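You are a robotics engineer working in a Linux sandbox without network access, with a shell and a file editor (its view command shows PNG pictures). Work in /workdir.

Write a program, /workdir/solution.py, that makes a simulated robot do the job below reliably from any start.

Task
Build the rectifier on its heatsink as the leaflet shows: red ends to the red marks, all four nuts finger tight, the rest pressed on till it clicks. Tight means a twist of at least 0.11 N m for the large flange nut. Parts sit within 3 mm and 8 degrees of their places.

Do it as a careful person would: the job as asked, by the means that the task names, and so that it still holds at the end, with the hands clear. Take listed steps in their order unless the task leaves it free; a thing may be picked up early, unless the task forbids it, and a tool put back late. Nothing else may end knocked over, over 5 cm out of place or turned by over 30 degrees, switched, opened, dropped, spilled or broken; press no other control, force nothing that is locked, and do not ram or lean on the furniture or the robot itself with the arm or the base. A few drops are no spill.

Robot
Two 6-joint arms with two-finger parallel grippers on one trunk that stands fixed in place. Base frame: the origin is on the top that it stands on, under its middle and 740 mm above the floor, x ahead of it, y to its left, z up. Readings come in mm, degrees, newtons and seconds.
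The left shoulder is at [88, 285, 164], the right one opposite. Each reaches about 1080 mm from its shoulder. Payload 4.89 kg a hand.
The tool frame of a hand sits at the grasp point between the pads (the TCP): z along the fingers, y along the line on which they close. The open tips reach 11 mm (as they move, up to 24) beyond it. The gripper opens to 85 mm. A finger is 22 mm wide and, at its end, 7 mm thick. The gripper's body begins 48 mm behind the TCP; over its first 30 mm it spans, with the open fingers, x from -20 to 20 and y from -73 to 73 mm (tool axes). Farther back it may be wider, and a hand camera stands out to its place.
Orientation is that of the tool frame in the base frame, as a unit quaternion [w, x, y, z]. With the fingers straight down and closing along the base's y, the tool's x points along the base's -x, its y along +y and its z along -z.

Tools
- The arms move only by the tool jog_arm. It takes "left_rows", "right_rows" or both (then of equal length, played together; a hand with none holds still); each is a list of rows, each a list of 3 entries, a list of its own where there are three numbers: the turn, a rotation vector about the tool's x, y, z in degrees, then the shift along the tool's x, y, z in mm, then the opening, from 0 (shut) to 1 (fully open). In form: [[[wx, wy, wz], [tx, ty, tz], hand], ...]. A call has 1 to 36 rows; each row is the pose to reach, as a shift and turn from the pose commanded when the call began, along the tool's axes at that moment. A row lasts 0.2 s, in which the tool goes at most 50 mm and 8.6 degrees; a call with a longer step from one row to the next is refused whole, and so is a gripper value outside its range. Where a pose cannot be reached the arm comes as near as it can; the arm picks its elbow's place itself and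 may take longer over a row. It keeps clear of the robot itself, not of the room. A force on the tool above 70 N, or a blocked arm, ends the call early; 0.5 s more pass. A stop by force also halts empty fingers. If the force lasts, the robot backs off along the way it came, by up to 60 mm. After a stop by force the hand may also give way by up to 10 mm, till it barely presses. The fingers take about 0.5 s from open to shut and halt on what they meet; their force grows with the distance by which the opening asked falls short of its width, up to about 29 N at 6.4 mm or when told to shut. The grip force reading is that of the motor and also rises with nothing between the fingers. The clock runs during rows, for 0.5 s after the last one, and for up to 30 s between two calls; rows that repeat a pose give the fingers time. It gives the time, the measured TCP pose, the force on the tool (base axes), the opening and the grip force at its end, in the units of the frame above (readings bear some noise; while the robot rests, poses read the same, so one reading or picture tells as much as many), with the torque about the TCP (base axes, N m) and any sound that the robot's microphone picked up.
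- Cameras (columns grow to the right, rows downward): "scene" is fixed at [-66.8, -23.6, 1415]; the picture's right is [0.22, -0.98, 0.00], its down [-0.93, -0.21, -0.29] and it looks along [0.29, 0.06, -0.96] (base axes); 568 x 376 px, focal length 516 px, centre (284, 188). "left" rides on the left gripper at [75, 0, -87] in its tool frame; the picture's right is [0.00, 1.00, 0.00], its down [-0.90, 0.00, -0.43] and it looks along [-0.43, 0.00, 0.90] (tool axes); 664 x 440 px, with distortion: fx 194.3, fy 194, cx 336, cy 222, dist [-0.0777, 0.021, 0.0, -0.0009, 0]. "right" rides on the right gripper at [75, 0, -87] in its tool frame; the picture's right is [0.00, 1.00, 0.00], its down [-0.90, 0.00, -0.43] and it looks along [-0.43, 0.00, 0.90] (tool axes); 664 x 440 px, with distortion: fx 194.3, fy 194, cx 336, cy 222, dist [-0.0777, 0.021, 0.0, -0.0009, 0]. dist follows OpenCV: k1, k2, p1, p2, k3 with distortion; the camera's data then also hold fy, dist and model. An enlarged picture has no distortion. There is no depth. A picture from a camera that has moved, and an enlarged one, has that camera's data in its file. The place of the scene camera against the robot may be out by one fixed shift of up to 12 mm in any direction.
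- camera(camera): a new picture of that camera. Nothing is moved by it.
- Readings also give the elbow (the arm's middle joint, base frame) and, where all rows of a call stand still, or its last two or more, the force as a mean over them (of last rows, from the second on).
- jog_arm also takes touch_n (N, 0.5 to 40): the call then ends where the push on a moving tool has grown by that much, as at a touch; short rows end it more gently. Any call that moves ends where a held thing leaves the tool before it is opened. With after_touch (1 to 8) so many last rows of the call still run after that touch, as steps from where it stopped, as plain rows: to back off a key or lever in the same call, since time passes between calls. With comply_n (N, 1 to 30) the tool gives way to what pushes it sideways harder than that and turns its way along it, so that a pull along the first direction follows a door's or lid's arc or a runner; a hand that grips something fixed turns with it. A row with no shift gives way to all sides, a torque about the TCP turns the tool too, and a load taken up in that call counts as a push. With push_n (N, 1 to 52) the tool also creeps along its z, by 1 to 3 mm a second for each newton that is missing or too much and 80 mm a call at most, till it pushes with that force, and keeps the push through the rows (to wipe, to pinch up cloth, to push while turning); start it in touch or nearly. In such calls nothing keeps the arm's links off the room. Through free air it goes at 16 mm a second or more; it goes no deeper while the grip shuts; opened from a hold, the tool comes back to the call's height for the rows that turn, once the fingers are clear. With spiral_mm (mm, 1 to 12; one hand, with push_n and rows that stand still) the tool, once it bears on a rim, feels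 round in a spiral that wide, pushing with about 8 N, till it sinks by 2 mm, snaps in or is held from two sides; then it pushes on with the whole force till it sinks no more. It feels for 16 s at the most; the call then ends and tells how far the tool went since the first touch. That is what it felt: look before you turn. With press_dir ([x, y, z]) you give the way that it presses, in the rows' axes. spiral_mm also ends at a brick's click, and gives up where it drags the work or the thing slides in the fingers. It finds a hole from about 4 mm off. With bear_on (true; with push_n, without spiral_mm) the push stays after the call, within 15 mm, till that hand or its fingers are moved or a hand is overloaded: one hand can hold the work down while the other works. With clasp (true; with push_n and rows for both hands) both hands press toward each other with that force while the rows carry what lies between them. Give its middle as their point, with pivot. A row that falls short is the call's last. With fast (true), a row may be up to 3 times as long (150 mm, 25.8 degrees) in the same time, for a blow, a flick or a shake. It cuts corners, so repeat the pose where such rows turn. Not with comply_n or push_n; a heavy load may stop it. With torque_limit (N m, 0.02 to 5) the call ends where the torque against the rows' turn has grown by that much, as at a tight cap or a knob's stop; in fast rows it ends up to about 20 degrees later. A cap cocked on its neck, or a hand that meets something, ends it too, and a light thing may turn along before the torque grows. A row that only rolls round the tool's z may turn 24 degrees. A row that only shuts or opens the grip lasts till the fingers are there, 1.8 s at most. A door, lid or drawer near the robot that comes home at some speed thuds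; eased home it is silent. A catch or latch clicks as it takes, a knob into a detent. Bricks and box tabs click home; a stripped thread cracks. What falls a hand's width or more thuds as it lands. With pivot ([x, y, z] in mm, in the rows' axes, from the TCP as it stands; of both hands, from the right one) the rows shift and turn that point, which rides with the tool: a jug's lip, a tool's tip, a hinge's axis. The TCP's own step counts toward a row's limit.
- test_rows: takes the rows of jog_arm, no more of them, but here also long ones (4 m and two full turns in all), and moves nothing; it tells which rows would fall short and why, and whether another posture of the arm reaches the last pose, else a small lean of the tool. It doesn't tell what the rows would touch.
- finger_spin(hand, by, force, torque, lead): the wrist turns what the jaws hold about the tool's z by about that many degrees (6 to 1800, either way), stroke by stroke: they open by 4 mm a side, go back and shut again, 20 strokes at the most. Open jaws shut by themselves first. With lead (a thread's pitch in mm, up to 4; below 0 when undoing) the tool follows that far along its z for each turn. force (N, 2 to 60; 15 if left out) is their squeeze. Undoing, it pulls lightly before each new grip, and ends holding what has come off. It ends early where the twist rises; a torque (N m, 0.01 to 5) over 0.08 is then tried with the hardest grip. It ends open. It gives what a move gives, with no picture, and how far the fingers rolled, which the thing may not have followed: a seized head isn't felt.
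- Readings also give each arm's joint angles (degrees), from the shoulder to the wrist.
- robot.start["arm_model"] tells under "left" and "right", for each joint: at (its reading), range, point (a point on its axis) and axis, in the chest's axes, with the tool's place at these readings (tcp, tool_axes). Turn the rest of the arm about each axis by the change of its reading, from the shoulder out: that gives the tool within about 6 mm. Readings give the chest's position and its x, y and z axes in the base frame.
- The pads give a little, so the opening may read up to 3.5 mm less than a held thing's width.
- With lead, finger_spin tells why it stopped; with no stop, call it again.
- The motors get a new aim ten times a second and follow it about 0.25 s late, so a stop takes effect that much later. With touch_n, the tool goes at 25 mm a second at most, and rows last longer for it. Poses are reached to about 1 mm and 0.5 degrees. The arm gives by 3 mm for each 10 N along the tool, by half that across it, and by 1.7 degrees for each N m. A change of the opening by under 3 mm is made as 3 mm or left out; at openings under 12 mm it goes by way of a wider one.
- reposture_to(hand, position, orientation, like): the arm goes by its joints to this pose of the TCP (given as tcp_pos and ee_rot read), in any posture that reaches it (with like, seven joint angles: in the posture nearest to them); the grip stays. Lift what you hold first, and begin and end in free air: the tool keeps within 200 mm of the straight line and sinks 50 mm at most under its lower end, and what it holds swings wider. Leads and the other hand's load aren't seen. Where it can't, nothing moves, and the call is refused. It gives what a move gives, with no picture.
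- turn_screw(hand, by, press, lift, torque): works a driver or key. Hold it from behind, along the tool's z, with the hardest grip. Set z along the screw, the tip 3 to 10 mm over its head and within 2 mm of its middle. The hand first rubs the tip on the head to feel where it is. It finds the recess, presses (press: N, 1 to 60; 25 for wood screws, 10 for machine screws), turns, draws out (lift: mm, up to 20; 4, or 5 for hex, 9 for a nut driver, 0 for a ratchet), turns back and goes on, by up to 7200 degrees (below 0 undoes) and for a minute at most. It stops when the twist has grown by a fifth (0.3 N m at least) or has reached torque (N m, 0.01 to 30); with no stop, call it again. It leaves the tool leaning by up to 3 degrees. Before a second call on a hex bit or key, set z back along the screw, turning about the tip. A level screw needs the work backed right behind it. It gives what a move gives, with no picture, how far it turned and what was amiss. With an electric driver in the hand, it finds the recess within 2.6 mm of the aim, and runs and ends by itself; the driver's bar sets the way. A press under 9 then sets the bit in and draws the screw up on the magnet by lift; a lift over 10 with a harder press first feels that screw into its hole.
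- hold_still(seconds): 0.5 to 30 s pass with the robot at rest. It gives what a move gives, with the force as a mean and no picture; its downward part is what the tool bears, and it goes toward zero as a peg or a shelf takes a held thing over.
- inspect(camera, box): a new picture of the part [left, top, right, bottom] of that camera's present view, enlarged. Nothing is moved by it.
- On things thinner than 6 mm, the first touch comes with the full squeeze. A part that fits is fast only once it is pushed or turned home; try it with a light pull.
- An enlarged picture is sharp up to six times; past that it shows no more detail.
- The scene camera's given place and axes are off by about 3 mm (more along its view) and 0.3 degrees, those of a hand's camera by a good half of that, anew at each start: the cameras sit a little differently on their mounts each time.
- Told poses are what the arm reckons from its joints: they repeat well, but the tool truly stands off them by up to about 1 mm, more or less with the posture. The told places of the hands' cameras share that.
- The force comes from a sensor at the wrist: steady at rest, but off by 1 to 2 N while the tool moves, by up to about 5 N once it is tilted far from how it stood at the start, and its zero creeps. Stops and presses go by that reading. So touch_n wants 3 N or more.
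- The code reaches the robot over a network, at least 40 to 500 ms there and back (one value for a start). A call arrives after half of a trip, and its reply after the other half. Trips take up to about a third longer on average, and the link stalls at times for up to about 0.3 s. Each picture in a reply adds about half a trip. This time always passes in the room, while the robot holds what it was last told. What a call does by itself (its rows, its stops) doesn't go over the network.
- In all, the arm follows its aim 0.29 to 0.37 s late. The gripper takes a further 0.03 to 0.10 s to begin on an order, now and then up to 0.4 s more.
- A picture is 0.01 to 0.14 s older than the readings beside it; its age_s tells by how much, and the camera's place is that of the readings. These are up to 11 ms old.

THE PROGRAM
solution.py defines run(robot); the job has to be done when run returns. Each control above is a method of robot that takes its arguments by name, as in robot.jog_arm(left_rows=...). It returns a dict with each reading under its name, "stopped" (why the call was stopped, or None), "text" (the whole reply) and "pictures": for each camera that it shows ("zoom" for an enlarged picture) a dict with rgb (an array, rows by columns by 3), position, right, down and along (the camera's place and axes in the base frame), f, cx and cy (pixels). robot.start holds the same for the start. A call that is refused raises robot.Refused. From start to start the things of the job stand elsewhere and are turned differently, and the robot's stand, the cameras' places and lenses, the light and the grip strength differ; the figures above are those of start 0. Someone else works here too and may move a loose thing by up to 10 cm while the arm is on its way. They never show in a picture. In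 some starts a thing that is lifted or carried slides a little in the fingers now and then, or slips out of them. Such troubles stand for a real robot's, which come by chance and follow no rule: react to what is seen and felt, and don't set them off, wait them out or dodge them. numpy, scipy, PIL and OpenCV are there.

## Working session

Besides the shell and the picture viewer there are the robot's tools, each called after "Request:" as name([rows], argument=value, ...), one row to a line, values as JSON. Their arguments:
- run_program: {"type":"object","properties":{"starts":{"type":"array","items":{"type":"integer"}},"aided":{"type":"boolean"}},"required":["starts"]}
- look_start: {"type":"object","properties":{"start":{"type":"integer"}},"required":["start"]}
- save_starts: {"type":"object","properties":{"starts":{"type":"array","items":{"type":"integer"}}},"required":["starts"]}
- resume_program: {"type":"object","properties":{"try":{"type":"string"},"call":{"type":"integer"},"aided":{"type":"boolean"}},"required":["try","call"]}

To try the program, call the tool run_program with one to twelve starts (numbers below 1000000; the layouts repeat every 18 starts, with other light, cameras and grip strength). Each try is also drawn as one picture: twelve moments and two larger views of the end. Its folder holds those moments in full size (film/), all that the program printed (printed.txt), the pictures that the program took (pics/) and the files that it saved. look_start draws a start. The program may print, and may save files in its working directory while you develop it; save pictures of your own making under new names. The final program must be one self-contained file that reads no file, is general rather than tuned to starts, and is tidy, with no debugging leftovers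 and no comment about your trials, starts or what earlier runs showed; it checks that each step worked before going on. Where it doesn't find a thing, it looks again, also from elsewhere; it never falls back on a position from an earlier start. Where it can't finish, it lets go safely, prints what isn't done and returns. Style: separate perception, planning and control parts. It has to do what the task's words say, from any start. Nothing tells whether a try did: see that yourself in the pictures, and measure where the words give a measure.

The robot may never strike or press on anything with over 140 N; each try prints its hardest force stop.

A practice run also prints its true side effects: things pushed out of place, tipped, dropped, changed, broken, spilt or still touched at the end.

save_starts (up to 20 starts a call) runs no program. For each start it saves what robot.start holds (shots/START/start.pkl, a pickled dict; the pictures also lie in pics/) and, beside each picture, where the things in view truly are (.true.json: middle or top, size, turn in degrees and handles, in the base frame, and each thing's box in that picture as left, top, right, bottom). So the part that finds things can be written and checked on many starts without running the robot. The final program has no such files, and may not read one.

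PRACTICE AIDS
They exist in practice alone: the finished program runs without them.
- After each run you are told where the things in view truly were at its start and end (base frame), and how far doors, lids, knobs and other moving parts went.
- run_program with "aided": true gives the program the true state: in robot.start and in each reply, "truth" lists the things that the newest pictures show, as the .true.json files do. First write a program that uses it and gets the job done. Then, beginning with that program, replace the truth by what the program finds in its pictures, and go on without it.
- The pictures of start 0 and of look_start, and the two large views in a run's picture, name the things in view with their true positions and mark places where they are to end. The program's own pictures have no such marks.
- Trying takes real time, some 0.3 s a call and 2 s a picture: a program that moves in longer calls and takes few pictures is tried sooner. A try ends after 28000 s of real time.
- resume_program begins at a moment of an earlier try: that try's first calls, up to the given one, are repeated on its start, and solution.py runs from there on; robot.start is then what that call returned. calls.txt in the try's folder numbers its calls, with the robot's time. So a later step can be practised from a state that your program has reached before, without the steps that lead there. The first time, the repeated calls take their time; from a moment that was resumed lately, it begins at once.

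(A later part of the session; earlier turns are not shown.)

View /workdir/v/a.png

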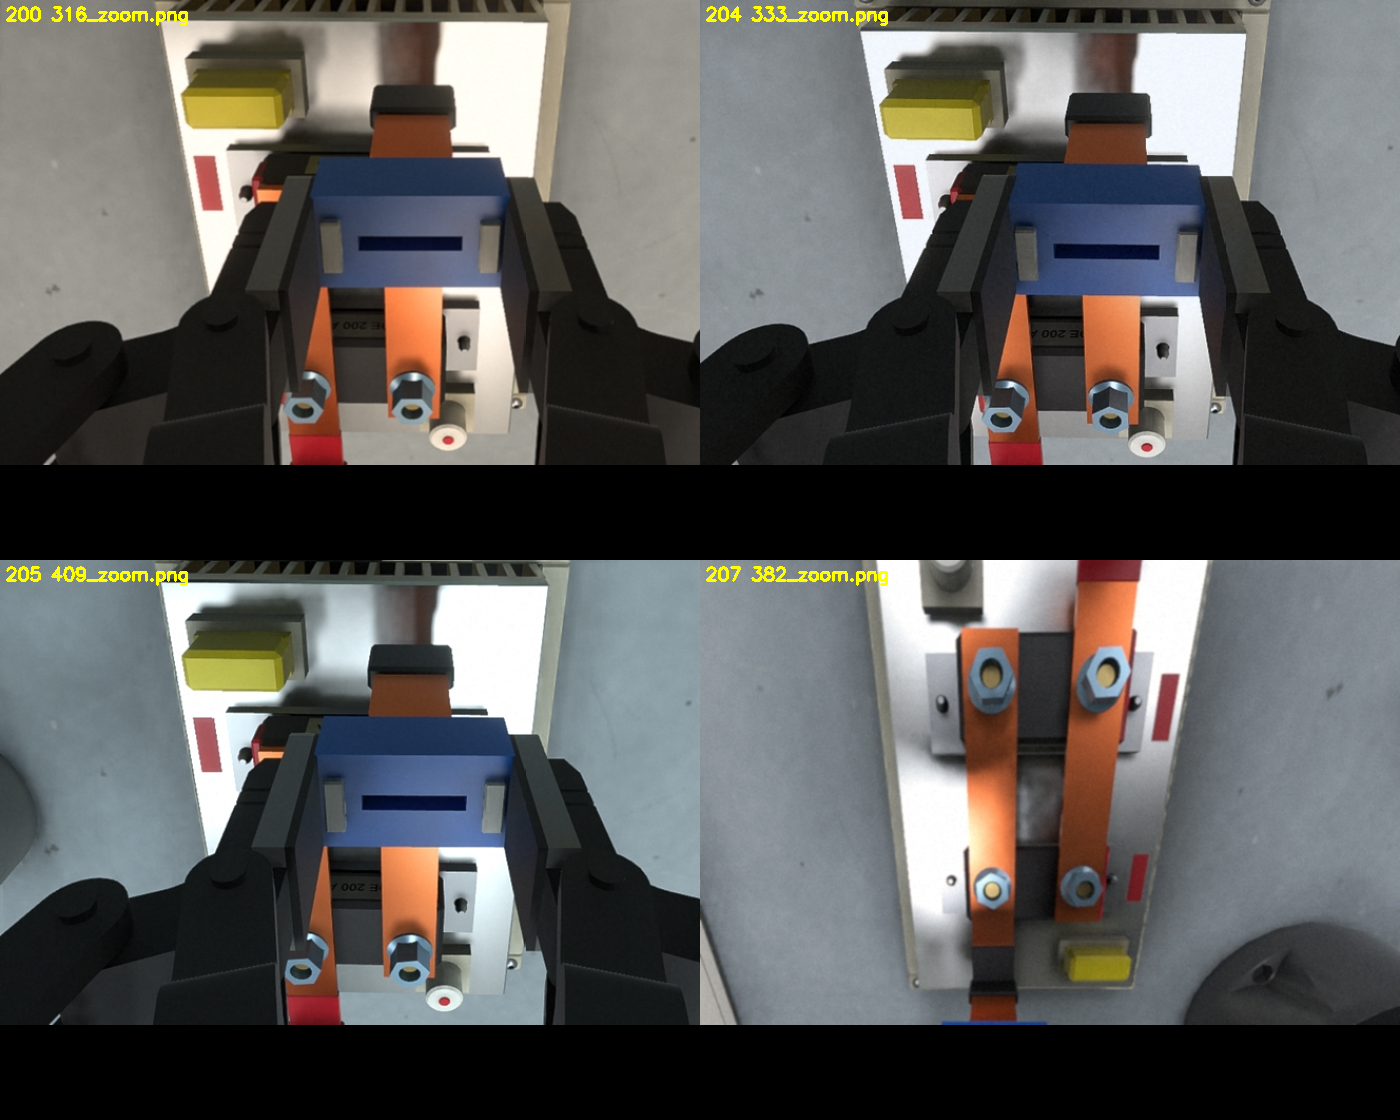

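```bash
cd /workdir && cat src/00_head.py src/10_shapes.py src/12_parts.py
```

```text
"""Builds the welder's rectifier on its heatsink, in the order of the leaflet.

Lengths are in mm, angles in degrees, poses are 4 x 4 matrices in the base frame.
The file has five parts: shapes, perception, planning, control and the job itself.
"""
import contextlib
import copy
import functools
import itertools
import math
import re

import cv2
import numpy as np
from scipy.spatial import ConvexHull
from scipy.spatial.distance import cdist
from scipy.spatial.transform import Rotation

X, Y, Z = np.eye(3)


class Setback(Exception):
    """A step did not work out; the job may try it again. The weight tells how much that speaks
    against the pose of the arm: with 1 another pose is better, with 2 this one is of no use."""

    def __init__(self, message, weight=0):
        super().__init__(message)
        self.weight = weight


def unit(v):
    v = np.asarray(v, float)
    return v / np.linalg.norm(v, axis=-1, keepdims=True)


def turn(vector):
    """Rotation matrix of a rotation vector in degrees."""
    return Rotation.from_rotvec(np.asarray(vector, float), degrees=True).as_matrix()


def turn_vector(matrix):
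    return Rotation.from_matrix(matrix[:3, :3]).as_rotvec(degrees=True)


def pose(position=(0, 0, 0), rotation=None):
    result = np.eye(4)
    result[:3, 3] = position
    if rotation is not None:
        result[:3, :3] = rotation
    return result


def inverse(frame):
    return pose(-frame[:3, :3].T @ frame[:3, 3], frame[:3, :3].T)


def apply(frame, points):
    return np.asarray(points, float) @ frame[:3, :3].T + frame[:3, 3]


def shifted(frame, offset):
    return pose(frame[:3, 3] + offset, frame[:3, :3])


def angle_between(a, b):
    return math.degrees(math.acos(np.clip(unit(a) @ unit(b), -1, 1)))


def wrap(angle, period=360.0):
    return (angle + period / 2) % period - period / 2


def heading(vector):
    return math.degrees(math.atan2(vector[1], vector[0]))


def gap(a, b):
    """Distance and angle between two poses."""
    return (np.linalg.norm(a[:3, 3] - b[:3, 3]),
            np.linalg.norm(turn_vector(a[:3, :3].T @ b[:3, :3])))


# ======================================================================================
# Shapes: the parts as convex solids, flat marks and holes
# ======================================================================================

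class Solid:
    """A convex solid of one colour, with its faces and edges."""

    def __init__(self, points, colour, drawn=True):
        self.points, self.colour, self.drawn = np.asarray(points, float), colour, drawn
        hull, planes = ConvexHull(self.points), []
        self.volume = hull.volume
        for plane in hull.equations:
            if not any(np.abs(plane - known).max() < 1e-4 for known in planes):
                planes.append(plane)
        self.planes = np.array(planes)
        self.faces, sides = [], {}
        for number, plane in enumerate(self.planes):
            corners = np.flatnonzero(np.abs(self.points @ plane[:3] + plane[3]) < 1e-3)
            spokes = self.points[corners] - self.points[corners].mean(0)
            across = np.cross(plane[:3], spokes[0])
            corners = corners[np.argsort(np.arctan2(spokes @ across, spokes @ spokes[0]))]
            self.faces.append(corners)
            for a, b in zip(corners, np.roll(corners, -1)):
                sides.setdefault((min(a, b), max(a, b)), []).append(number)
        self.edges = [(a, b, *pair) for (a, b), pair in sides.items() if len(pair) == 2]

    def placed(self, frame):
        return Solid(apply(frame, self.points), self.colour, self.drawn)

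    def hides(self, points, eye):
        """Which of the points lie behind this solid, seen from the eye."""
        depth = points @ self.planes[:, :3].T + self.planes[:, 3] + 0.04
        slope = (self.planes[:, :3] @ eye + self.planes[:, 3] + 0.04) - depth
        crossing = -depth / np.where(np.abs(slope) < 1e-9, 1e-9, slope)
        enter = np.where(slope < 0, crossing, 0).max(1)
        leave = np.where(slope >= 0, crossing, 1).min(1)
        return enter < leave


class Mark:
    """A convex outline on a face that looks up (or down); with a depth, the rim of a hole."""

    def __init__(self, outline, z, colour=None, depth=0.0, facing=1, drawn=True):
        self.points = np.c_[outline, np.full(len(outline), float(z))]
        self.colour, self.depth, self.normal, self.drawn = colour, depth, facing * Z, drawn

    def placed(self, frame):
        points = apply(frame, self.points)
        return Mark(points[:, :2], points[0, 2], self.colour, self.depth, self.normal[2], self.drawn)

    def shows(self, points, eye):
        """Which points at the bottom of the hole are seen through its mouth."""
        share = (self.points[0, 2] - points[:, 2]) / (eye[2] - points[:, 2])
        through = points[:, :2] + share[:, None] * (eye[:2] - points[:, :2])
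        corner = self.points[:, :2]
        side = np.roll(corner, -1, 0) - corner
        inward = unit(np.c_[-side[:, 1], side[:, 0]])
        return (through @ inward.T - (corner * inward).sum(1)).min(1) > 0.15


def block(xs, ys, zs, colour, bevel=0.0, drawn=True):
    middle = np.array([np.mean(xs), np.mean(ys), np.mean(zs)])
    half = np.abs([xs[1] - xs[0], ys[1] - ys[0], zs[1] - zs[0]]) / 2
    signs = np.array(list(itertools.product((-1, 1), repeat=3)))
    halves = [half - bevel * (1 - axis) for axis in np.eye(3)] if bevel else [half]
    return Solid(np.vstack([middle + signs * h for h in halves]), colour, drawn)


def circle(radius, x=0.0, y=0.0, sides=24):
    angles = np.arange(sides) * 2 * np.pi / sides
    return np.c_[x + radius * np.cos(angles), y + radius * np.sin(angles)]


def oblong(width, length, x=0.0, y=0.0):
    return np.array([[-1, -1], [1, -1], [1, 1], [-1, 1]]) * [width / 2, length / 2] + [x, y]


def turned(profile, colour, x=0.0, y=0.0, sides=24):
    """A solid of revolution from (radius, height) pairs."""
    return Solid(np.vstack([np.c_[circle(r, x, y, sides), np.full(sides, z)]
                            for r, z in profile]), colour)


class Shape:
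    """Solids and marks in one frame, with points sampled along all their edges."""

    def __init__(self, solids, marks=(), spacing=1.5):
        self.solids, self.marks = list(solids), list(marks)
        corners, edges = [], []
        for solid in self.solids:
            first = len(corners)
            corners.extend(solid.points)
            if solid.drawn:
                edges += [(first + a, first + b, solid.planes[f, :3], solid.planes[g, :3], -1)
                          for a, b, f, g in solid.edges]
        for number, mark in enumerate(self.marks):
            for sunk in {0.0, mark.depth} if mark.drawn else ():
                first, count = len(corners), len(mark.points)
                corners.extend(mark.points - sunk * mark.normal)
                edges += [(first + k, first + (k + 1) % count, mark.normal, mark.normal,
                           number if sunk else -1) for k in range(count)]
        self.corners = np.array(corners)
        samples = []
        for a, b, *rest in edges:
            count = max(1, round(np.linalg.norm(self.corners[a] - self.corners[b]) / spacing))
            samples += [(a, b, (k + 0.5) / count, *rest) for k in range(count)]
        self.start, self.end, self.share, self.left, self.right, self.hole = (
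            np.array(column) for column in zip(*samples))
        run = self.corners[self.end] - self.corners[self.start]
        self.points = self.corners[self.start] + self.share[:, None] * run
        self.tangents = unit(run)
        self.sharp = ((self.left * self.right).sum(1) < 0.9) | np.all(self.left == self.right, 1)
        self.hull = self.corners[ConvexHull(self.corners).vertices]
        self.low, self.high = self.hull.min(0), self.hull.max(0)
        self.middle = (self.low + self.high) / 2
        self.centroid = np.average([solid.points.mean(0) for solid in self.solids], 0,
                                   [solid.volume for solid in self.solids])
        self.radius = np.linalg.norm(self.hull - self.middle, axis=1).max()
        self.planes = np.vstack([solid.planes for solid in self.solids])
        self.firsts = np.cumsum([0] + [len(solid.planes) for solid in self.solids[:-1]])

    def distance(self, points, far):
        """About how near the nearest of the points comes (below 0: inside), at most `far`."""
        points = points[((points > self.low - far) & (points < self.high + far)).all(1)]
        if not len(points):
            return far
        heights = points @ self.planes[:, :3].T + self.planes[:, 3]
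        return min(far, np.maximum.reduceat(heights, self.firsts, axis=1).min())

    def hides(self, points, eye):
        hidden = np.zeros(len(points), bool)
        for solid in self.solids:
            hidden |= solid.hides(points, eye)
        return hidden

    def visible(self, eye):
        """Numbers of the edge samples that can be seen from the eye (in the shape's frame)."""
        sight = unit(eye - self.points)
        left, right = (self.left * sight).sum(1) > 0.02, (self.right * sight).sum(1) > 0.02
        seen = np.flatnonzero(np.where(self.sharp, left | right, left ^ right)
                              & (np.abs((self.tangents * sight).sum(1)) < 0.97))
        tested = self.points[seen]
        clear = np.ones(len(seen), bool)
        for number in set(self.hole[seen]) - {-1}:
            inside, mark = self.hole[seen] == number, self.marks[number]
            clear[inside] = mark.shows(tested[inside], eye)
            tested[inside] += mark.depth * mark.normal
        return seen[clear & ~self.hides(tested, eye)]


def shape_gap(first, first_pose, second, second_pose, far=10.0):
    """The distance between two shapes, at most `far`."""
    between = inverse(first_pose) @ second_pose
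    if np.linalg.norm(apply(between, second.middle) - first.middle) > first.radius + second.radius + far:
        return far
    return min(first.distance(apply(between, second.points), far),
               second.distance(apply(inverse(between), first.points), far))


def module_shape():
    solids = [block((-17, 17), (-47, 47), (0, 5), None),
              block((-17, 17), (-33, 33), (5, 25), "black", 2.0),
              block((-17.1, 17.1), (-33.4, -30.6), (12, 24.2), "red", 0.6)]
    holes = []
    for side in (-1, 1):
        solids += [block((-10.9, 10.9), (side * 11.1, side * 28.9), (25, 25.8), "brass"),
                   turned([(4, 25.8), (4, 34.6), (3.05, 36.5)], "brass", 0, side * 20, 16),
                   block((side * 16.5, side * 17.05), (-16.2, 24.2), (8.5, 21), None)]
        holes.append(Mark(circle(2.85, 0, side * 41, 16), 5, depth=5))
    return Shape(solids, holes, 2.0)


def link_shape(sleeve):
    tab = [(67 + x * thick, y * wide, z) for x in (-1, 1) for y in (-1, 1)
           for thick, wide, z in ((1.5, 10, 18), (1.5, 10, 40.3), (0.3, 8.6, 42.3))]
    return Shape([block((-70, 45), (-10, 10), (0, 3), "copper"),
                  block((45, 63.5), (-10.4, 10.4), (0.4, 3.2), sleeve),
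                  block((63.5, 70.5), (-12, 12), (0.4, 18), sleeve, 1.0),
                  block((44, 68.5), (-10, 10), (0, 0.3), "copper", drawn=False),
                  Solid(tab, "copper")],
                 [Mark(circle(4.55, x, 0, 20), z, "hole", 3, facing)
                  for x in LINK_HOLES for z, facing in ((3, 1), (0, -1))], 2.0)


def capacitor_shape():
    foot = [(x * (7 - cut), y * (15.5 - cut), z) for x in (-1, 1) for y in (-1, 1)
            for cut, z in ((1.0, 0), (0, 1.3), (0, 9))]
    return Shape([Solid(foot, "yellow"), block((-7, 7), (-15.5, 15.5), (7, 25.8), "yellow", 2.0)],
                 spacing=1.2)


def switch_shape():
    return Shape([turned([(6.85, 0), (8, 1.2), (8, 6.8)], None),
                  turned([(8, 6.8), (8, 17.8), (7, 19)], "white"),
                  turned([(2.55, 19), (2.55, 19.3)], "red", sides=16)],
                 [Mark(circle(radius), 0, colour, facing=-1, drawn=False)
                  for radius, colour in ((6.8, "white"), (2.5, "blank"))], 1.2)


def nut_shape():
    return Shape([turned([(8.8, 0), (8.8, 1.1), (6.4, 2.4)], "steel"),
                  turned([(7.52, 1.5), (7.52, 11)], "steel", sides=6)],
                 [Mark(circle(4.15, sides=16), 11, "hole"),
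                  Mark(circle(4.15, sides=16), 0, "hole", facing=-1)], 1.0)


def boot_shape():
    return Shape([block((-6, 6), (-13.8, 13.8), (0, 24.5), "red"),
                  block((-6, 6), (-13.9, 13.9), (24.5, 27.5), "red", 0.8)], spacing=1.2)


def sensor_shape():
    clips = [block((-6, 6), (side * 13.5, side * 17.5), (15, 17), "white") for side in (-1, 1)]
    return Shape([block((-11, 11), (-19, 19), (0, 15), "blue")] + clips,
                 [Mark(oblong(3.6, 20.6), 15, "hole")], 1.2)


def heatsink_shape():
    """In its frame z = 0 is the top face, and the red marks lie toward -y."""
    solids = [block((-99.1, 99.1), (-64.1, 64.1), (-4, 0), None),
              block((-88.55, -67.45), (-55.05, -16.95), (0, 8), None),
              block((66, 90), (23, 47), (0, 6), None)]
    marks = [Mark(oblong(14.4, 31.4, -78, -36), 8, depth=8), Mark(circle(8.2, 78, 35), 6, depth=6)]
    for x in (-36, 36):
        marks += [Mark(oblong(24, 8, x, -57), 0.05, "red"), Mark(oblong(31, 70, x), 0.05)]
        solids += [turned([(2.6, 0), (2.6, 8), (1.05, 11)], None, x, y, 8) for y in (-41, 41)]
    return Shape(solids, marks, 2.5)


def rest_shape():
    return Shape([block((-51, -39), (-50, 50), (0, 14), "wood"),
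                  block((39, 51), (-50, 50), (0, 14), "wood"),
                  block((-39, 39), (-12, 12), (0, 4), "wood")], spacing=3.0)


FULL_OPENING = 85.0


def tip_reach(width):
    """How far the finger tips reach beyond the TCP at an opening."""
    return 25.0 - 57.15 * (1 - math.sqrt(1 - ((width / 2 - 5.6) / 57.15) ** 2))


def pads_shape(width):
    """The two finger pads at an opening, in the tool's frame."""
    tip, inner = tip_reach(width), width / 2 + 0.1
    outline = ((11, tip - 37.3), (11, tip - 3.4), (8.4, tip))
    return Shape([Solid([(k * x, side * (inner + y), z) for x, z in outline for k in (-1, 1)
                         for y in layer], None)
                  for side in (-1, 1) for layer in ((0, 1.56), (1.56, 6.6))], spacing=1.2)


@functools.lru_cache(maxsize=None)
def hand_shape(width):
    """The whole gripper with its camera at an opening, in the tool's frame."""
    tip, inner = tip_reach(width), width / 2
    solids = [block((-20, 20), (-42, 42), (-105, -48), None),
              block((-56, 38), (-38, 38), (-150, -82), None),
              block((38, 98), (-21, 21), (-126, -84), None)]
    for side in (-1, 1):
        linkage = ((12, inner, tip - 38), (12, inner + 16, tip - 38), (13, inner + 32, tip - 43),
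                   (19.5, 63 + width / 8, tip - 92), (19.5, 7, -80), (19.5, inner, tip - 48))
        solids += [block((-11, 11), (side * inner, side * (inner + 6.7)), (tip - 38, tip), None),
                   block((-8, 8), (side * (inner + 6), side * (inner + 13.5)), (tip - 38, tip - 6), None),
                   Solid([(k * x, side * y, z) for x, y, z in linkage for k in (-1, 1)], None)]
    return Shape(solids, spacing=5.0)


class Grip:
    """Where a part can be pinched: the line of closing, the width there, and the patch for the
    pads, given by its middle, half its length and half its height. They `cover` that much of it."""

    def __init__(self, axis, width, middle, half_length, half_height, cover=0.28):
        self.axis, self.width, self.middle, self.cover = unit(axis), width, np.array(middle, float), cover
        self.up = X if self.axis[2] else Z
        steps = np.array(list(itertools.product(np.linspace(-1, 1, 7), repeat=2)))
        self.patch = self.middle + steps @ [half_length * np.cross(self.up, self.axis), half_height * self.up]


def round_grips(width, height, half_height, cover):
    return tuple(Grip(turn(Z * angle) @ X, width, (0, 0, height), 4.0, half_height, cover)
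                 for angle in range(0, 180, 30))


class Kind:
    """A kind of part, found by a patch of its `colour` of some least area and width. `period` is
    the turn about its z after which it looks the same (0: any), `ups` are the directions in its
    frame that can point up when it lies on the bench. The best grips come first. `mark` is a
    colour that tells it from its like, or its top from its bottom."""

    def __init__(self, name, shape, colour, least_patch, period, grips=(), ups=(Z,), count=1, mark=None):
        self.name, self.shape, self.colour, self.period = name, shape, colour, period
        self.least_area, self.least_width = least_patch
        self.grips, self.ups, self.count, self.mark = grips, ups, count, mark
        self.round = period < 90
        self.unsteady = colour == "copper"

    def yaws(self, up, fineness):
        """Turns about the vertical that differ for a lie: the larger the part, the more of them."""
        span = (self.period or 1) if abs(up[2]) > 0.99 else 360
        return np.arange(0, span, min(15, fineness / self.shape.radius))


LINK_HOLES = (-54.0, 18.0)
LINK_GRIPS = (Grip(X, 3.0, (67, 0, 30), 8, 10), Grip(Y, 24.0, (67, 0, 10), 3, 7),
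              Grip(Z, 3.0, (0, 0, 1.5), 7, 8),
              *(Grip(Y, 20.0, (x, 0, 1.0), 6, 2.5, 0.85) for x in (14, -8, 34, -22)))
LINK_UPS = (Z, unit((0.018, 1, 0)), unit((0.018, -1, 0)), unit((0.28, 0, -1)))
BOX_UPS = (Z, X, Y, -Z)

MODULE = Kind("diode module", module_shape(), "black", (200, 4), 360,
              (Grip(X, 34.0, (0, 0, 15), 8, 8), Grip(Y, 66.4, (0, 0, 17), 8, 6),
               Grip(X, 34.0, (0, 16, 15), 8, 8), Grip(X, 34.0, (0, -16, 15), 8, 8),
               Grip(X, 34.0, (0, 0, 5), 8, 5)),
              (Z, X, -X, unit((0.69, 0, -0.72)), unit((-0.69, 0, -0.72))), count=2)
CAPACITOR = Kind("snubber capacitor", capacitor_shape(), "yellow", (120, 0), 180,
                 (Grip(Y, 31.0, (0, 0, 17.5), 5, 6.5), Grip(X, 14.0, (0, 0, 17.5), 8, 6.5),
                  Grip(Z, 25.8, (0, 0, 12.9), 11, 5)), BOX_UPS)
SWITCH = Kind("thermal switch", switch_shape(), "white", (50, 0), 0,
              (*round_grips(16.0, 13.2, 4.5, 0.55), Grip(Z, 19.3, (0, 0, 9.6), 5, 5)), (Z, X, -Z),
              mark="red")
BLACK_LINK, RED_LINK = (Kind(sleeve + " sleeved link", link_shape(sleeve), "copper", (200, 0), 360,
                             LINK_GRIPS, LINK_UPS, mark=sleeve) for sleeve in ("black", "red"))
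NUT = Kind("large flange nut", nut_shape(), "steel", (40, 0), 60,
           (*round_grips(15.0, 7.2, 3.6, 0.6), *round_grips(17.6, 0.5, 5.0, 0.85),
            Grip(Z, 11.0, (0, 0, 5.5), 6, 6, 0.5)),
           (Z, unit((1, 0, -0.14)), unit((0, 1, -0.23)), -Z), count=4)
BOOT = Kind("terminal boot", boot_shape(), "red", (120, 0), 180,
            (Grip(Y, 27.6, (0, 0, 16), 5, 8), Grip(X, 12.0, (0, 0, 16), 8, 8),
             Grip(Z, 27.5, (0, 0, 13.7), 10, 4)), BOX_UPS)
SENSOR = Kind("current sensor", sensor_shape(), "blue", (120, 0), 180,
              (Grip(Y, 38.0, (0, 0, 8.5), 8, 6), Grip(X, 22.0, (0, 0, 8.5), 8, 6),
               Grip(Z, 15.0, (0, 0, 7.5), 8, 8)), BOX_UPS)
LINK_REST = Kind("link rest", rest_shape(), "wood", (500, 0), 180)
KINDS = (BLACK_LINK, RED_LINK, MODULE, LINK_REST, CAPACITOR, SENSOR, BOOT, SWITCH, NUT)

HEATSINK = heatsink_shape()
HEATSINK_TOP = 46.0
HEATSINK_BODY = Shape([block((-106, 106), (-75, 75), (-HEATSINK_TOP, -22), None),
                       block((-100, 100), (-65, 65), (-22, 0), None)] + HEATSINK.solids[1:],
                      spacing=6.0)
LEAFLET_WIDTH = 420.0
LEAFLET = Shape([Solid([(x * LEAFLET_WIDTH / 2, y, z) for x in (-1, 1)
                        for y, z in ((0, 0), (153, 265), (193, 0))], None)], spacing=20.0)
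PAD_TOP, LINK_THICKNESS, COLLAR_TOP, STUD_TOP, PITCH = 25.8, 3.0, 18.0, 36.5, 1.25


class Step:
    """One part to fit: its place in the heatsink's frame, how it is made fast there, and how far
    above that place it first meets the work. `press` is the height of the face to press on."""

    def __init__(self, name, kind, place, fastening, entry, press=None):
        self.name, self.kind, self.place = name, kind, place
        self.fastening, self.entry, self.press = fastening, entry, press


RED_PLACE, BLACK_PLACE = pose((18, -20, PAD_TOP)), pose((-18, 20, PAD_TOP), turn(Z * 180))
ON_TAB, NUT_SEAT = pose((67, 0, COLLAR_TOP)), PAD_TOP + LINK_THICKNESS
STEPS = (Step("first diode module", MODULE, pose((36, 0, 0)), "click", 11.0, 25.0),
         Step("second diode module", MODULE, pose((-36, 0, 0)), "click", 11.0, 25.0),
         Step("snubber capacitor", CAPACITOR, pose((-78, -36, 0)), "click", 8.0, 25.8),
         Step("thermal switch", SWITCH, pose((78, 35, 0)), "click", 6.0, 19.3),
         Step("red link", RED_LINK, RED_PLACE, "lay", STUD_TOP - PAD_TOP),
         Step("black link", BLACK_LINK, BLACK_PLACE, "lay", STUD_TOP - PAD_TOP),
         *(Step(f"nut {number}", NUT, pose((x, y, NUT_SEAT)), "screw", STUD_TOP - NUT_SEAT)
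           for number, (x, y) in enumerate(((36, -20), (-36, 20), (-36, -20), (36, 20)), 1)),
         Step("terminal boot", BOOT, RED_PLACE @ ON_TAB, "click", 24.3, 27.5),
         Step("current sensor", SENSOR, BLACK_PLACE @ ON_TAB, "click", 24.3, 15.0))


@functools.lru_cache(maxsize=None)
def assembly_shape(count):
    """The heatsink with the parts of the first steps, but for the nuts, whose turn is unknown."""
    solids, marks = list(HEATSINK.solids), list(HEATSINK.marks)
    for step in STEPS[:count]:
        if step.kind is not NUT:
            solids += [solid.placed(step.place) for solid in step.kind.shape.solids]
            marks += [mark.placed(step.place) for mark in step.kind.shape.marks]
    return Shape(solids, marks, 2.0)
```

```bash
cd /workdir && cat src/28_bench.py src/32_space.py
```

```text
class Bench:
    """What is known of the work place: the heatsink, the leaflet, the loose things, how many
    steps are done, and how often each cell of the bench has been looked at."""

    def __init__(self, heatsink):
        self.origin = self.heatsink = heatsink
        self.leaflet_finder, self.leaflet = LeafletFinder(heatsink), None
        self.loose, self.refuted, self.lost, self.done = [], [], {}, 0
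        self.mishaps, self.riddles, self.searched, self.stirred = [], [], [], False
        x, y = np.meshgrid(np.arange(-600, 521, 20.0), np.arange(-360, 401, 20.0))
        outside = (np.abs(x) > 112) | (np.abs(y) > 82)
        self.cells = apply(heatsink, np.c_[x[outside], y[outside], np.full(outside.sum(), -HEATSINK_TOP)])
        self.odds = np.where((np.abs(x + 10) < 450) & (y > -300) & (y < 240), 1.0, 0.05)[outside]
        self.looks = np.zeros(len(self.cells))

    @property
    def outline(self):
        """The part of the bench that belongs to this job."""
        return apply(self.origin, np.c_[oblong(1260, 790, -115, 25), np.full(4, -HEATSINK_TOP)])

    def place(self, step):
        return self.heatsink @ step.place

    def fitted(self):
        return [(step.kind.shape, self.place(step)) for step in STEPS[:self.done]]

    def fitted_nuts(self):
        return [(shape, where) for shape, where in self.fitted() if shape is NUT.shape]

    def cover(self):
        """The work as something that hides what lies behind it, but not what lies on it."""
        return [(assembly_shape(self.done), shifted(self.heatsink, -Z * 3))]

    def overlap(self, shape, where):
        """How deep a shape at a pose would reach into the bench or what stays on it."""
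        return -min(apply(where, shape.hull)[:, 2].min(),
                    *(shape_gap(shape, where, other, there, 1.0) for other, there in self.fixtures()))

    def fixtures(self):
        """The things that stay where they are, as (shape, pose)."""
        leaflet = [] if self.leaflet is None else [(LEAFLET, self.leaflet)]
        return [(HEATSINK_BODY, self.heatsink), *self.fitted(), *leaflet]

    def left(self, kind):
        """How many things of a kind are still loose."""
        return kind.count - sum(step.kind is kind for step in STEPS[:self.done])

    def known(self, kind):
        """The likeliest finds of a kind, no more than there can be."""
        things = sorted((thing for thing in self.loose if thing.kind is kind), key=lambda t: -t.quality)
        return things[:self.left(kind)]

    def obstacles(self, but=None):
        return self.fixtures() + [(kind.shape, thing.pose) for kind in KINDS
                                  for thing in self.known(kind) if thing is not but]

    def add(self, thing):
        """Takes in a find, unless a better one stands in the same spot."""
        thing.quality -= 0.1 * sum(kind is thing.kind and np.linalg.norm(spot - thing.middle) < 15
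                                   for kind, spot in self.refuted)
        rivals = [other for other in self.loose if np.linalg.norm((other.middle - thing.middle)[:2])
                  < (0.4 * thing.kind.shape.radius + 8 if other.kind.colour == thing.kind.colour else 9)
                  and (other.kind is LINK_REST) == (thing.kind is LINK_REST)]
        if all(thing.quality > other.quality - 0.03 for other in rivals):
            self.loose = [other for other in self.loose if other not in rivals] + [thing]

    def remove(self, thing):
        """A thing has left its spot, so what it hid has not been seen."""
        self.loose = [other for other in self.loose if other is not thing]
        under = apply(inverse(thing.pose), self.cells) - thing.kind.shape.middle
        self.looks[(np.abs(under) < (thing.kind.shape.high - thing.kind.shape.low) / 2 + 12).all(1)] = 0

    def suspect(self, spot, radius):
        """Something may have turned up near a spot."""
        near = np.linalg.norm(self.cells[:, :2] - spot[:2], axis=1) < radius
        self.looks[near], self.stirred = -1, True

    def refute(self, thing):
        """A thing is not as it was seen: it may lie nearby, and a like find counts for less."""
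        self.remove(thing)
        self.refuted.append((thing.kind, thing.middle))
        self.suspect(thing.middle, 130)

    def lose(self, kind, spot):
        """A part has got away near a spot, and may lie any way up."""
        self.lost[kind] = spot * (1, 1, 0)
        self.suspect(spot, 150)

    def next_riddle(self, kind):
        """The spot, not yet searched, of the unexplained patch that is most like a part, or None."""
        size = np.prod((kind.shape.high - kind.shape.low)[:2])
        taken = [spot for other, spot in self.searched if other is kind]
        taken += [thing.middle for thing in self.loose if thing.quality > CLEAR_FIND and thing.kind.grips]
        riddles = [(abs(math.log(area / size)), spot) for colour, area, spot in self.riddles
                   if colour == kind.colour and all(np.linalg.norm(spot - other) > 25 for other in taken)]
        unlikeness, spot = min(riddles, key=lambda riddle: riddle[0], default=(math.inf, None))
        if unlikeness > 1.5:
            return None
        self.searched.append((kind, spot))
        return spot

    def mishaps_near(self, side, tool):
        """How often an arm has already failed at about this pose."""
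        return sum(side == other and max(np.divide(gap(tool, there), (12, 12))) < 1
                   for other, there in self.mishaps)

    def wanted(self):
        """How much is to be gained from a look at each cell."""
        return self.odds * 0.12 ** self.looks


TRAVEL_MARGIN = 18.0
LINK_MARGIN, CAMERA_MARGIN, LOAD_MARGIN = 27.0, 7.0, -10.0
CLUTTER_TOP = 50.0
TO_LINKS = np.array([0, 0, 1, 1, 0])
PARKING = [np.array([swing, 150, 760, 0, 0, 0], float) for swing in (75, 120, 20, -30)]


class Room:
    """What the arms keep clear of: walls (outward normal, offset) and boxes (pose, low, high).
    The `works` are boxes that the hands go near only when they have something to do there."""

    def __init__(self, walls, boxes, works):
        self.normals = np.array([normal for normal, _ in walls], float)
        self.offsets = np.array([offset for _, offset in walls], float)
        self.boxes, self.works = [self._box(*box) for box in boxes], [self._box(*box) for box in works]

    @staticmethod
    def _box(frame, low, high):
        return inverse(frame), np.add(low, high) / 2, np.subtract(high, low) / 2

    @staticmethod
    def _box_gap(box, spheres):
        back, middle, half = box
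        beyond = np.abs(apply(back, spheres[:, :3]) - middle) - half
        return (np.linalg.norm(np.maximum(beyond, 0), axis=1) + np.minimum(beyond.max(1), 0)
                - spheres[:, 3]).min()

    def clearance(self, spheres):
        walls = (self.offsets - spheres[:, :3] @ self.normals.T - spheres[:, 3:]).min()
        return min(walls, *(self._box_gap(box, spheres) for box in self.boxes))

    def headroom(self, spheres):
        """The gap to the work and to whatever may lie on the bench."""
        return min((spheres[:, 2] - spheres[:, 3]).min() - CLUTTER_TOP,
                   *(self._box_gap(box, spheres) for box in self.works))


def unknown_room():
    """The space that is free wherever the heatsink may stand."""
    return Room([(X, 540), (Y, 650), (-Y, 650)], [(np.eye(4), (-600, 200, -700), (-185, 900, 310))],
                [(np.eye(4), (380, -900, 0), (900, 900, 270))])


def known_room(bench):
    """The walls, a cabinet, the neighbour's things and the leaflet, as they stand to the heatsink."""
    x, y = bench.origin[:2, 3]
    leaflet, half = bench.leaflet, LEAFLET_WIDTH / 2 + 6
    if leaflet is None:
        leaflet, half = bench.origin @ pose((0, 165, -HEATSINK_TOP)), half + 80
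    top = max([HEATSINK.high[2]] + [step.place[2, 3] + step.kind.shape.high[2] for step in STEPS[:bench.done]])
    return Room([(X, x + 430), (Y, y + 760)],
                [(pose((x, y, 0)), (-900, 280, -700), (-505, 800, 230)),
                 (pose((x, y, 0)), (100, -1200, 0), (430, -560, 270)),
                 (leaflet @ pose(rotation=turn(X * -30)), (-half, 0, 0), (half, 120, 310))],
                [(bench.heatsink, (-106, -75, -HEATSINK_TOP), (106, 75, min(top, STUD_TOP))),
                 (bench.heatsink, (-98, -40, 0), (98, 40, top)),
                 *((thing.pose, thing.kind.shape.low, thing.kind.shape.high)
                   for thing in bench.loose if thing.stray)])


def load_spheres(shape, held):
    """Spheres that enclose a shape held at a pose in the tool's frame."""
    size = shape.high - shape.low
    longest, count = size.argmax(), math.ceil(size.max() / 18)
    centres = np.tile(shape.middle, (count, 1))
    centres[:, longest] = shape.low[longest] + size[longest] * (np.arange(count) + 0.5) / count
    size[longest] /= count
    return np.c_[apply(held, centres), np.full(count, np.linalg.norm(size) / 2)]


class Space:
    """The free space of one arm, given the room, the other arm's spheres and what it carries
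    (spheres in the tool's frame)."""

    def __init__(self, linkage, room, other, load=None):
        self.linkage, self.room, self.other = linkage, room, other
        load = np.zeros((0, 4)) if load is None else load
        self.carried = np.vstack([HAND_BEADS, FINGER_BEADS, load])
        self.margins = np.repeat([CAMERA_MARGIN, LINK_MARGIN, LOAD_MARGIN],
                                 [1, len(self.carried) - len(load) - 1, len(load)])

    def _hand(self, tool):
        return np.c_[apply(tool, self.carried[:, :3]), self.carried[:, 3]]

    def gaps(self, posture, travelling=True):
        """The gaps of a posture to the room, the mast, the arms' links and the things below.
        At work, the hand and its load may come near the room and these things."""
        if not self.linkage.allows(posture):
            return np.full(5, -np.inf)
        upper, fore, wrist, _ = self.linkage.spheres(posture)
        hand = self._hand(self.linkage.tool(posture))
        outer = np.vstack([upper[5:], fore, wrist])
        wrist_caps = 2 * wrist[[5, 10]] - wrist[[6, 11]]
        shy = np.vstack([outer, wrist_caps, hand if travelling else hand[:0]])
        mast = min(sphere_gap(outer, MAST), sphere_gap(hand, MAST, np.minimum(self.margins, 0)))
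        own = min(sphere_gap(wrist, upper) - LINK_MARGIN, sphere_gap(hand, upper, self.margins),
                  sphere_gap(hand, fore) + 10)
        return np.array([self.room.clearance(shy), mast, own,
                         min(sphere_gap(outer, self.other) - LINK_MARGIN,
                             sphere_gap(hand, self.other, self.margins)),
                         self.room.headroom(shy)])

    def clearance(self, posture, travelling=True):
        return self.gaps(posture, travelling).min()

    def hover(self, tool, way, least):
        """The pose from which the tool goes in: back along a way till it is free to travel."""
        for distance in np.arange(least, 240, 6.0):
            raised = shifted(tool, way * distance)
            there = self._hand(raised)
            if min(self.room.headroom(there), self.room.clearance(there)) > 4:
                break
        return raised

    def lifted(self, tool, least):
        """The pose to lift a load to: straight up if there is room, else back along the fingers."""
        straight = self.hover(tool, Z, least)
        free = self.clearance(self.linkage.posture(straight), False) > 1
        return straight if free else self.hover(tool, -tool[:3, 2], least)

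    def steps(self, start, goal, length=42.0, angle=7.5):
        """Postures from start to goal, close enough together to be rows."""
        shares = np.linspace(0, 1, 9)[:, None]
        tools = [self.linkage.tool(p) for p in start + shares * (goal - start)]
        longest = np.max([gap(a, b) for a, b in zip(tools, tools[1:])], 0) * 8
        count = max(1, math.ceil(max(longest[0] / length, longest[1] / angle,
                                     abs(goal[0] - start[0]) / 9)))
        return start + np.arange(1, count + 1)[:, None] / count * (goal - start)

    def path(self, start, goal):
        """Postures that lead from start to goal with room to spare, or None."""
        lead_in = self._lead_in(start)
        start = lead_in[-1]
        at_ends = np.minimum(self.gaps(start), self.gaps(goal)) - 2
        if not np.isfinite(at_ends).all():
            return None
        for margin in (TRAVEL_MARGIN, TRAVEL_MARGIN / 3):
            needed = np.minimum(margin, at_ends)
            for vias in self._detours(start, goal):
                if all((self.gaps(via) >= needed).all() for via in vias):
                    corners = [start, *vias, goal]
                    postures = np.vstack([self.steps(a, b) for a, b in zip(corners, corners[1:])])
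                    order = np.argsort(np.arange(len(postures)) % 4, kind="stable")
                    if all((self.gaps(p) >= needed).all() for p in postures[order]):
                        return [*lead_in[1:], *postures]
        return None

    def _lead_in(self, posture):
        """A posture and, where it is at the end of the arm's range, small steps back into that."""
        easy, postures = np.array([posture[0], 450, max(posture[2], 450), 0, 0, 0]), [posture]
        while len(postures) < 8 and not self.linkage.allows(postures[-1]):
            postures.append(postures[-1] + 0.025 * (easy - posture))
        return postures

    @staticmethod
    def _detours(start, goal):
        def raised(posture, height):
            return np.r_[posture[:2], max(posture[2], height), posture[3:]]

        yield []
        top = max(start[2], goal[2])
        for rise in (0, 40, 90, 160):
            yield [raised(start, top + rise), raised(goal, top + rise)]
        chance = np.random.default_rng(0)
        for attempt in range(400):
            ends = [start, goal] if attempt % 2 else [start + chance.random() * (goal - start)]
            scatter = np.array([12, 90, 70, 10, 10, 0]) * (0.5 + attempt % 160 / 80)
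            vias = [end + scatter * chance.normal(size=6) + [0, 0, 40, 0, 0, 0] for end in ends]
            if attempt % 4 == 1:
                vias[0][5], vias[1][5] = start[5], goal[5]
                vias.insert(1, np.r_[vias[0][:5], goal[5]] if attempt % 8 == 1
                            else np.r_[vias[1][:5], start[5]])
            yield vias
```

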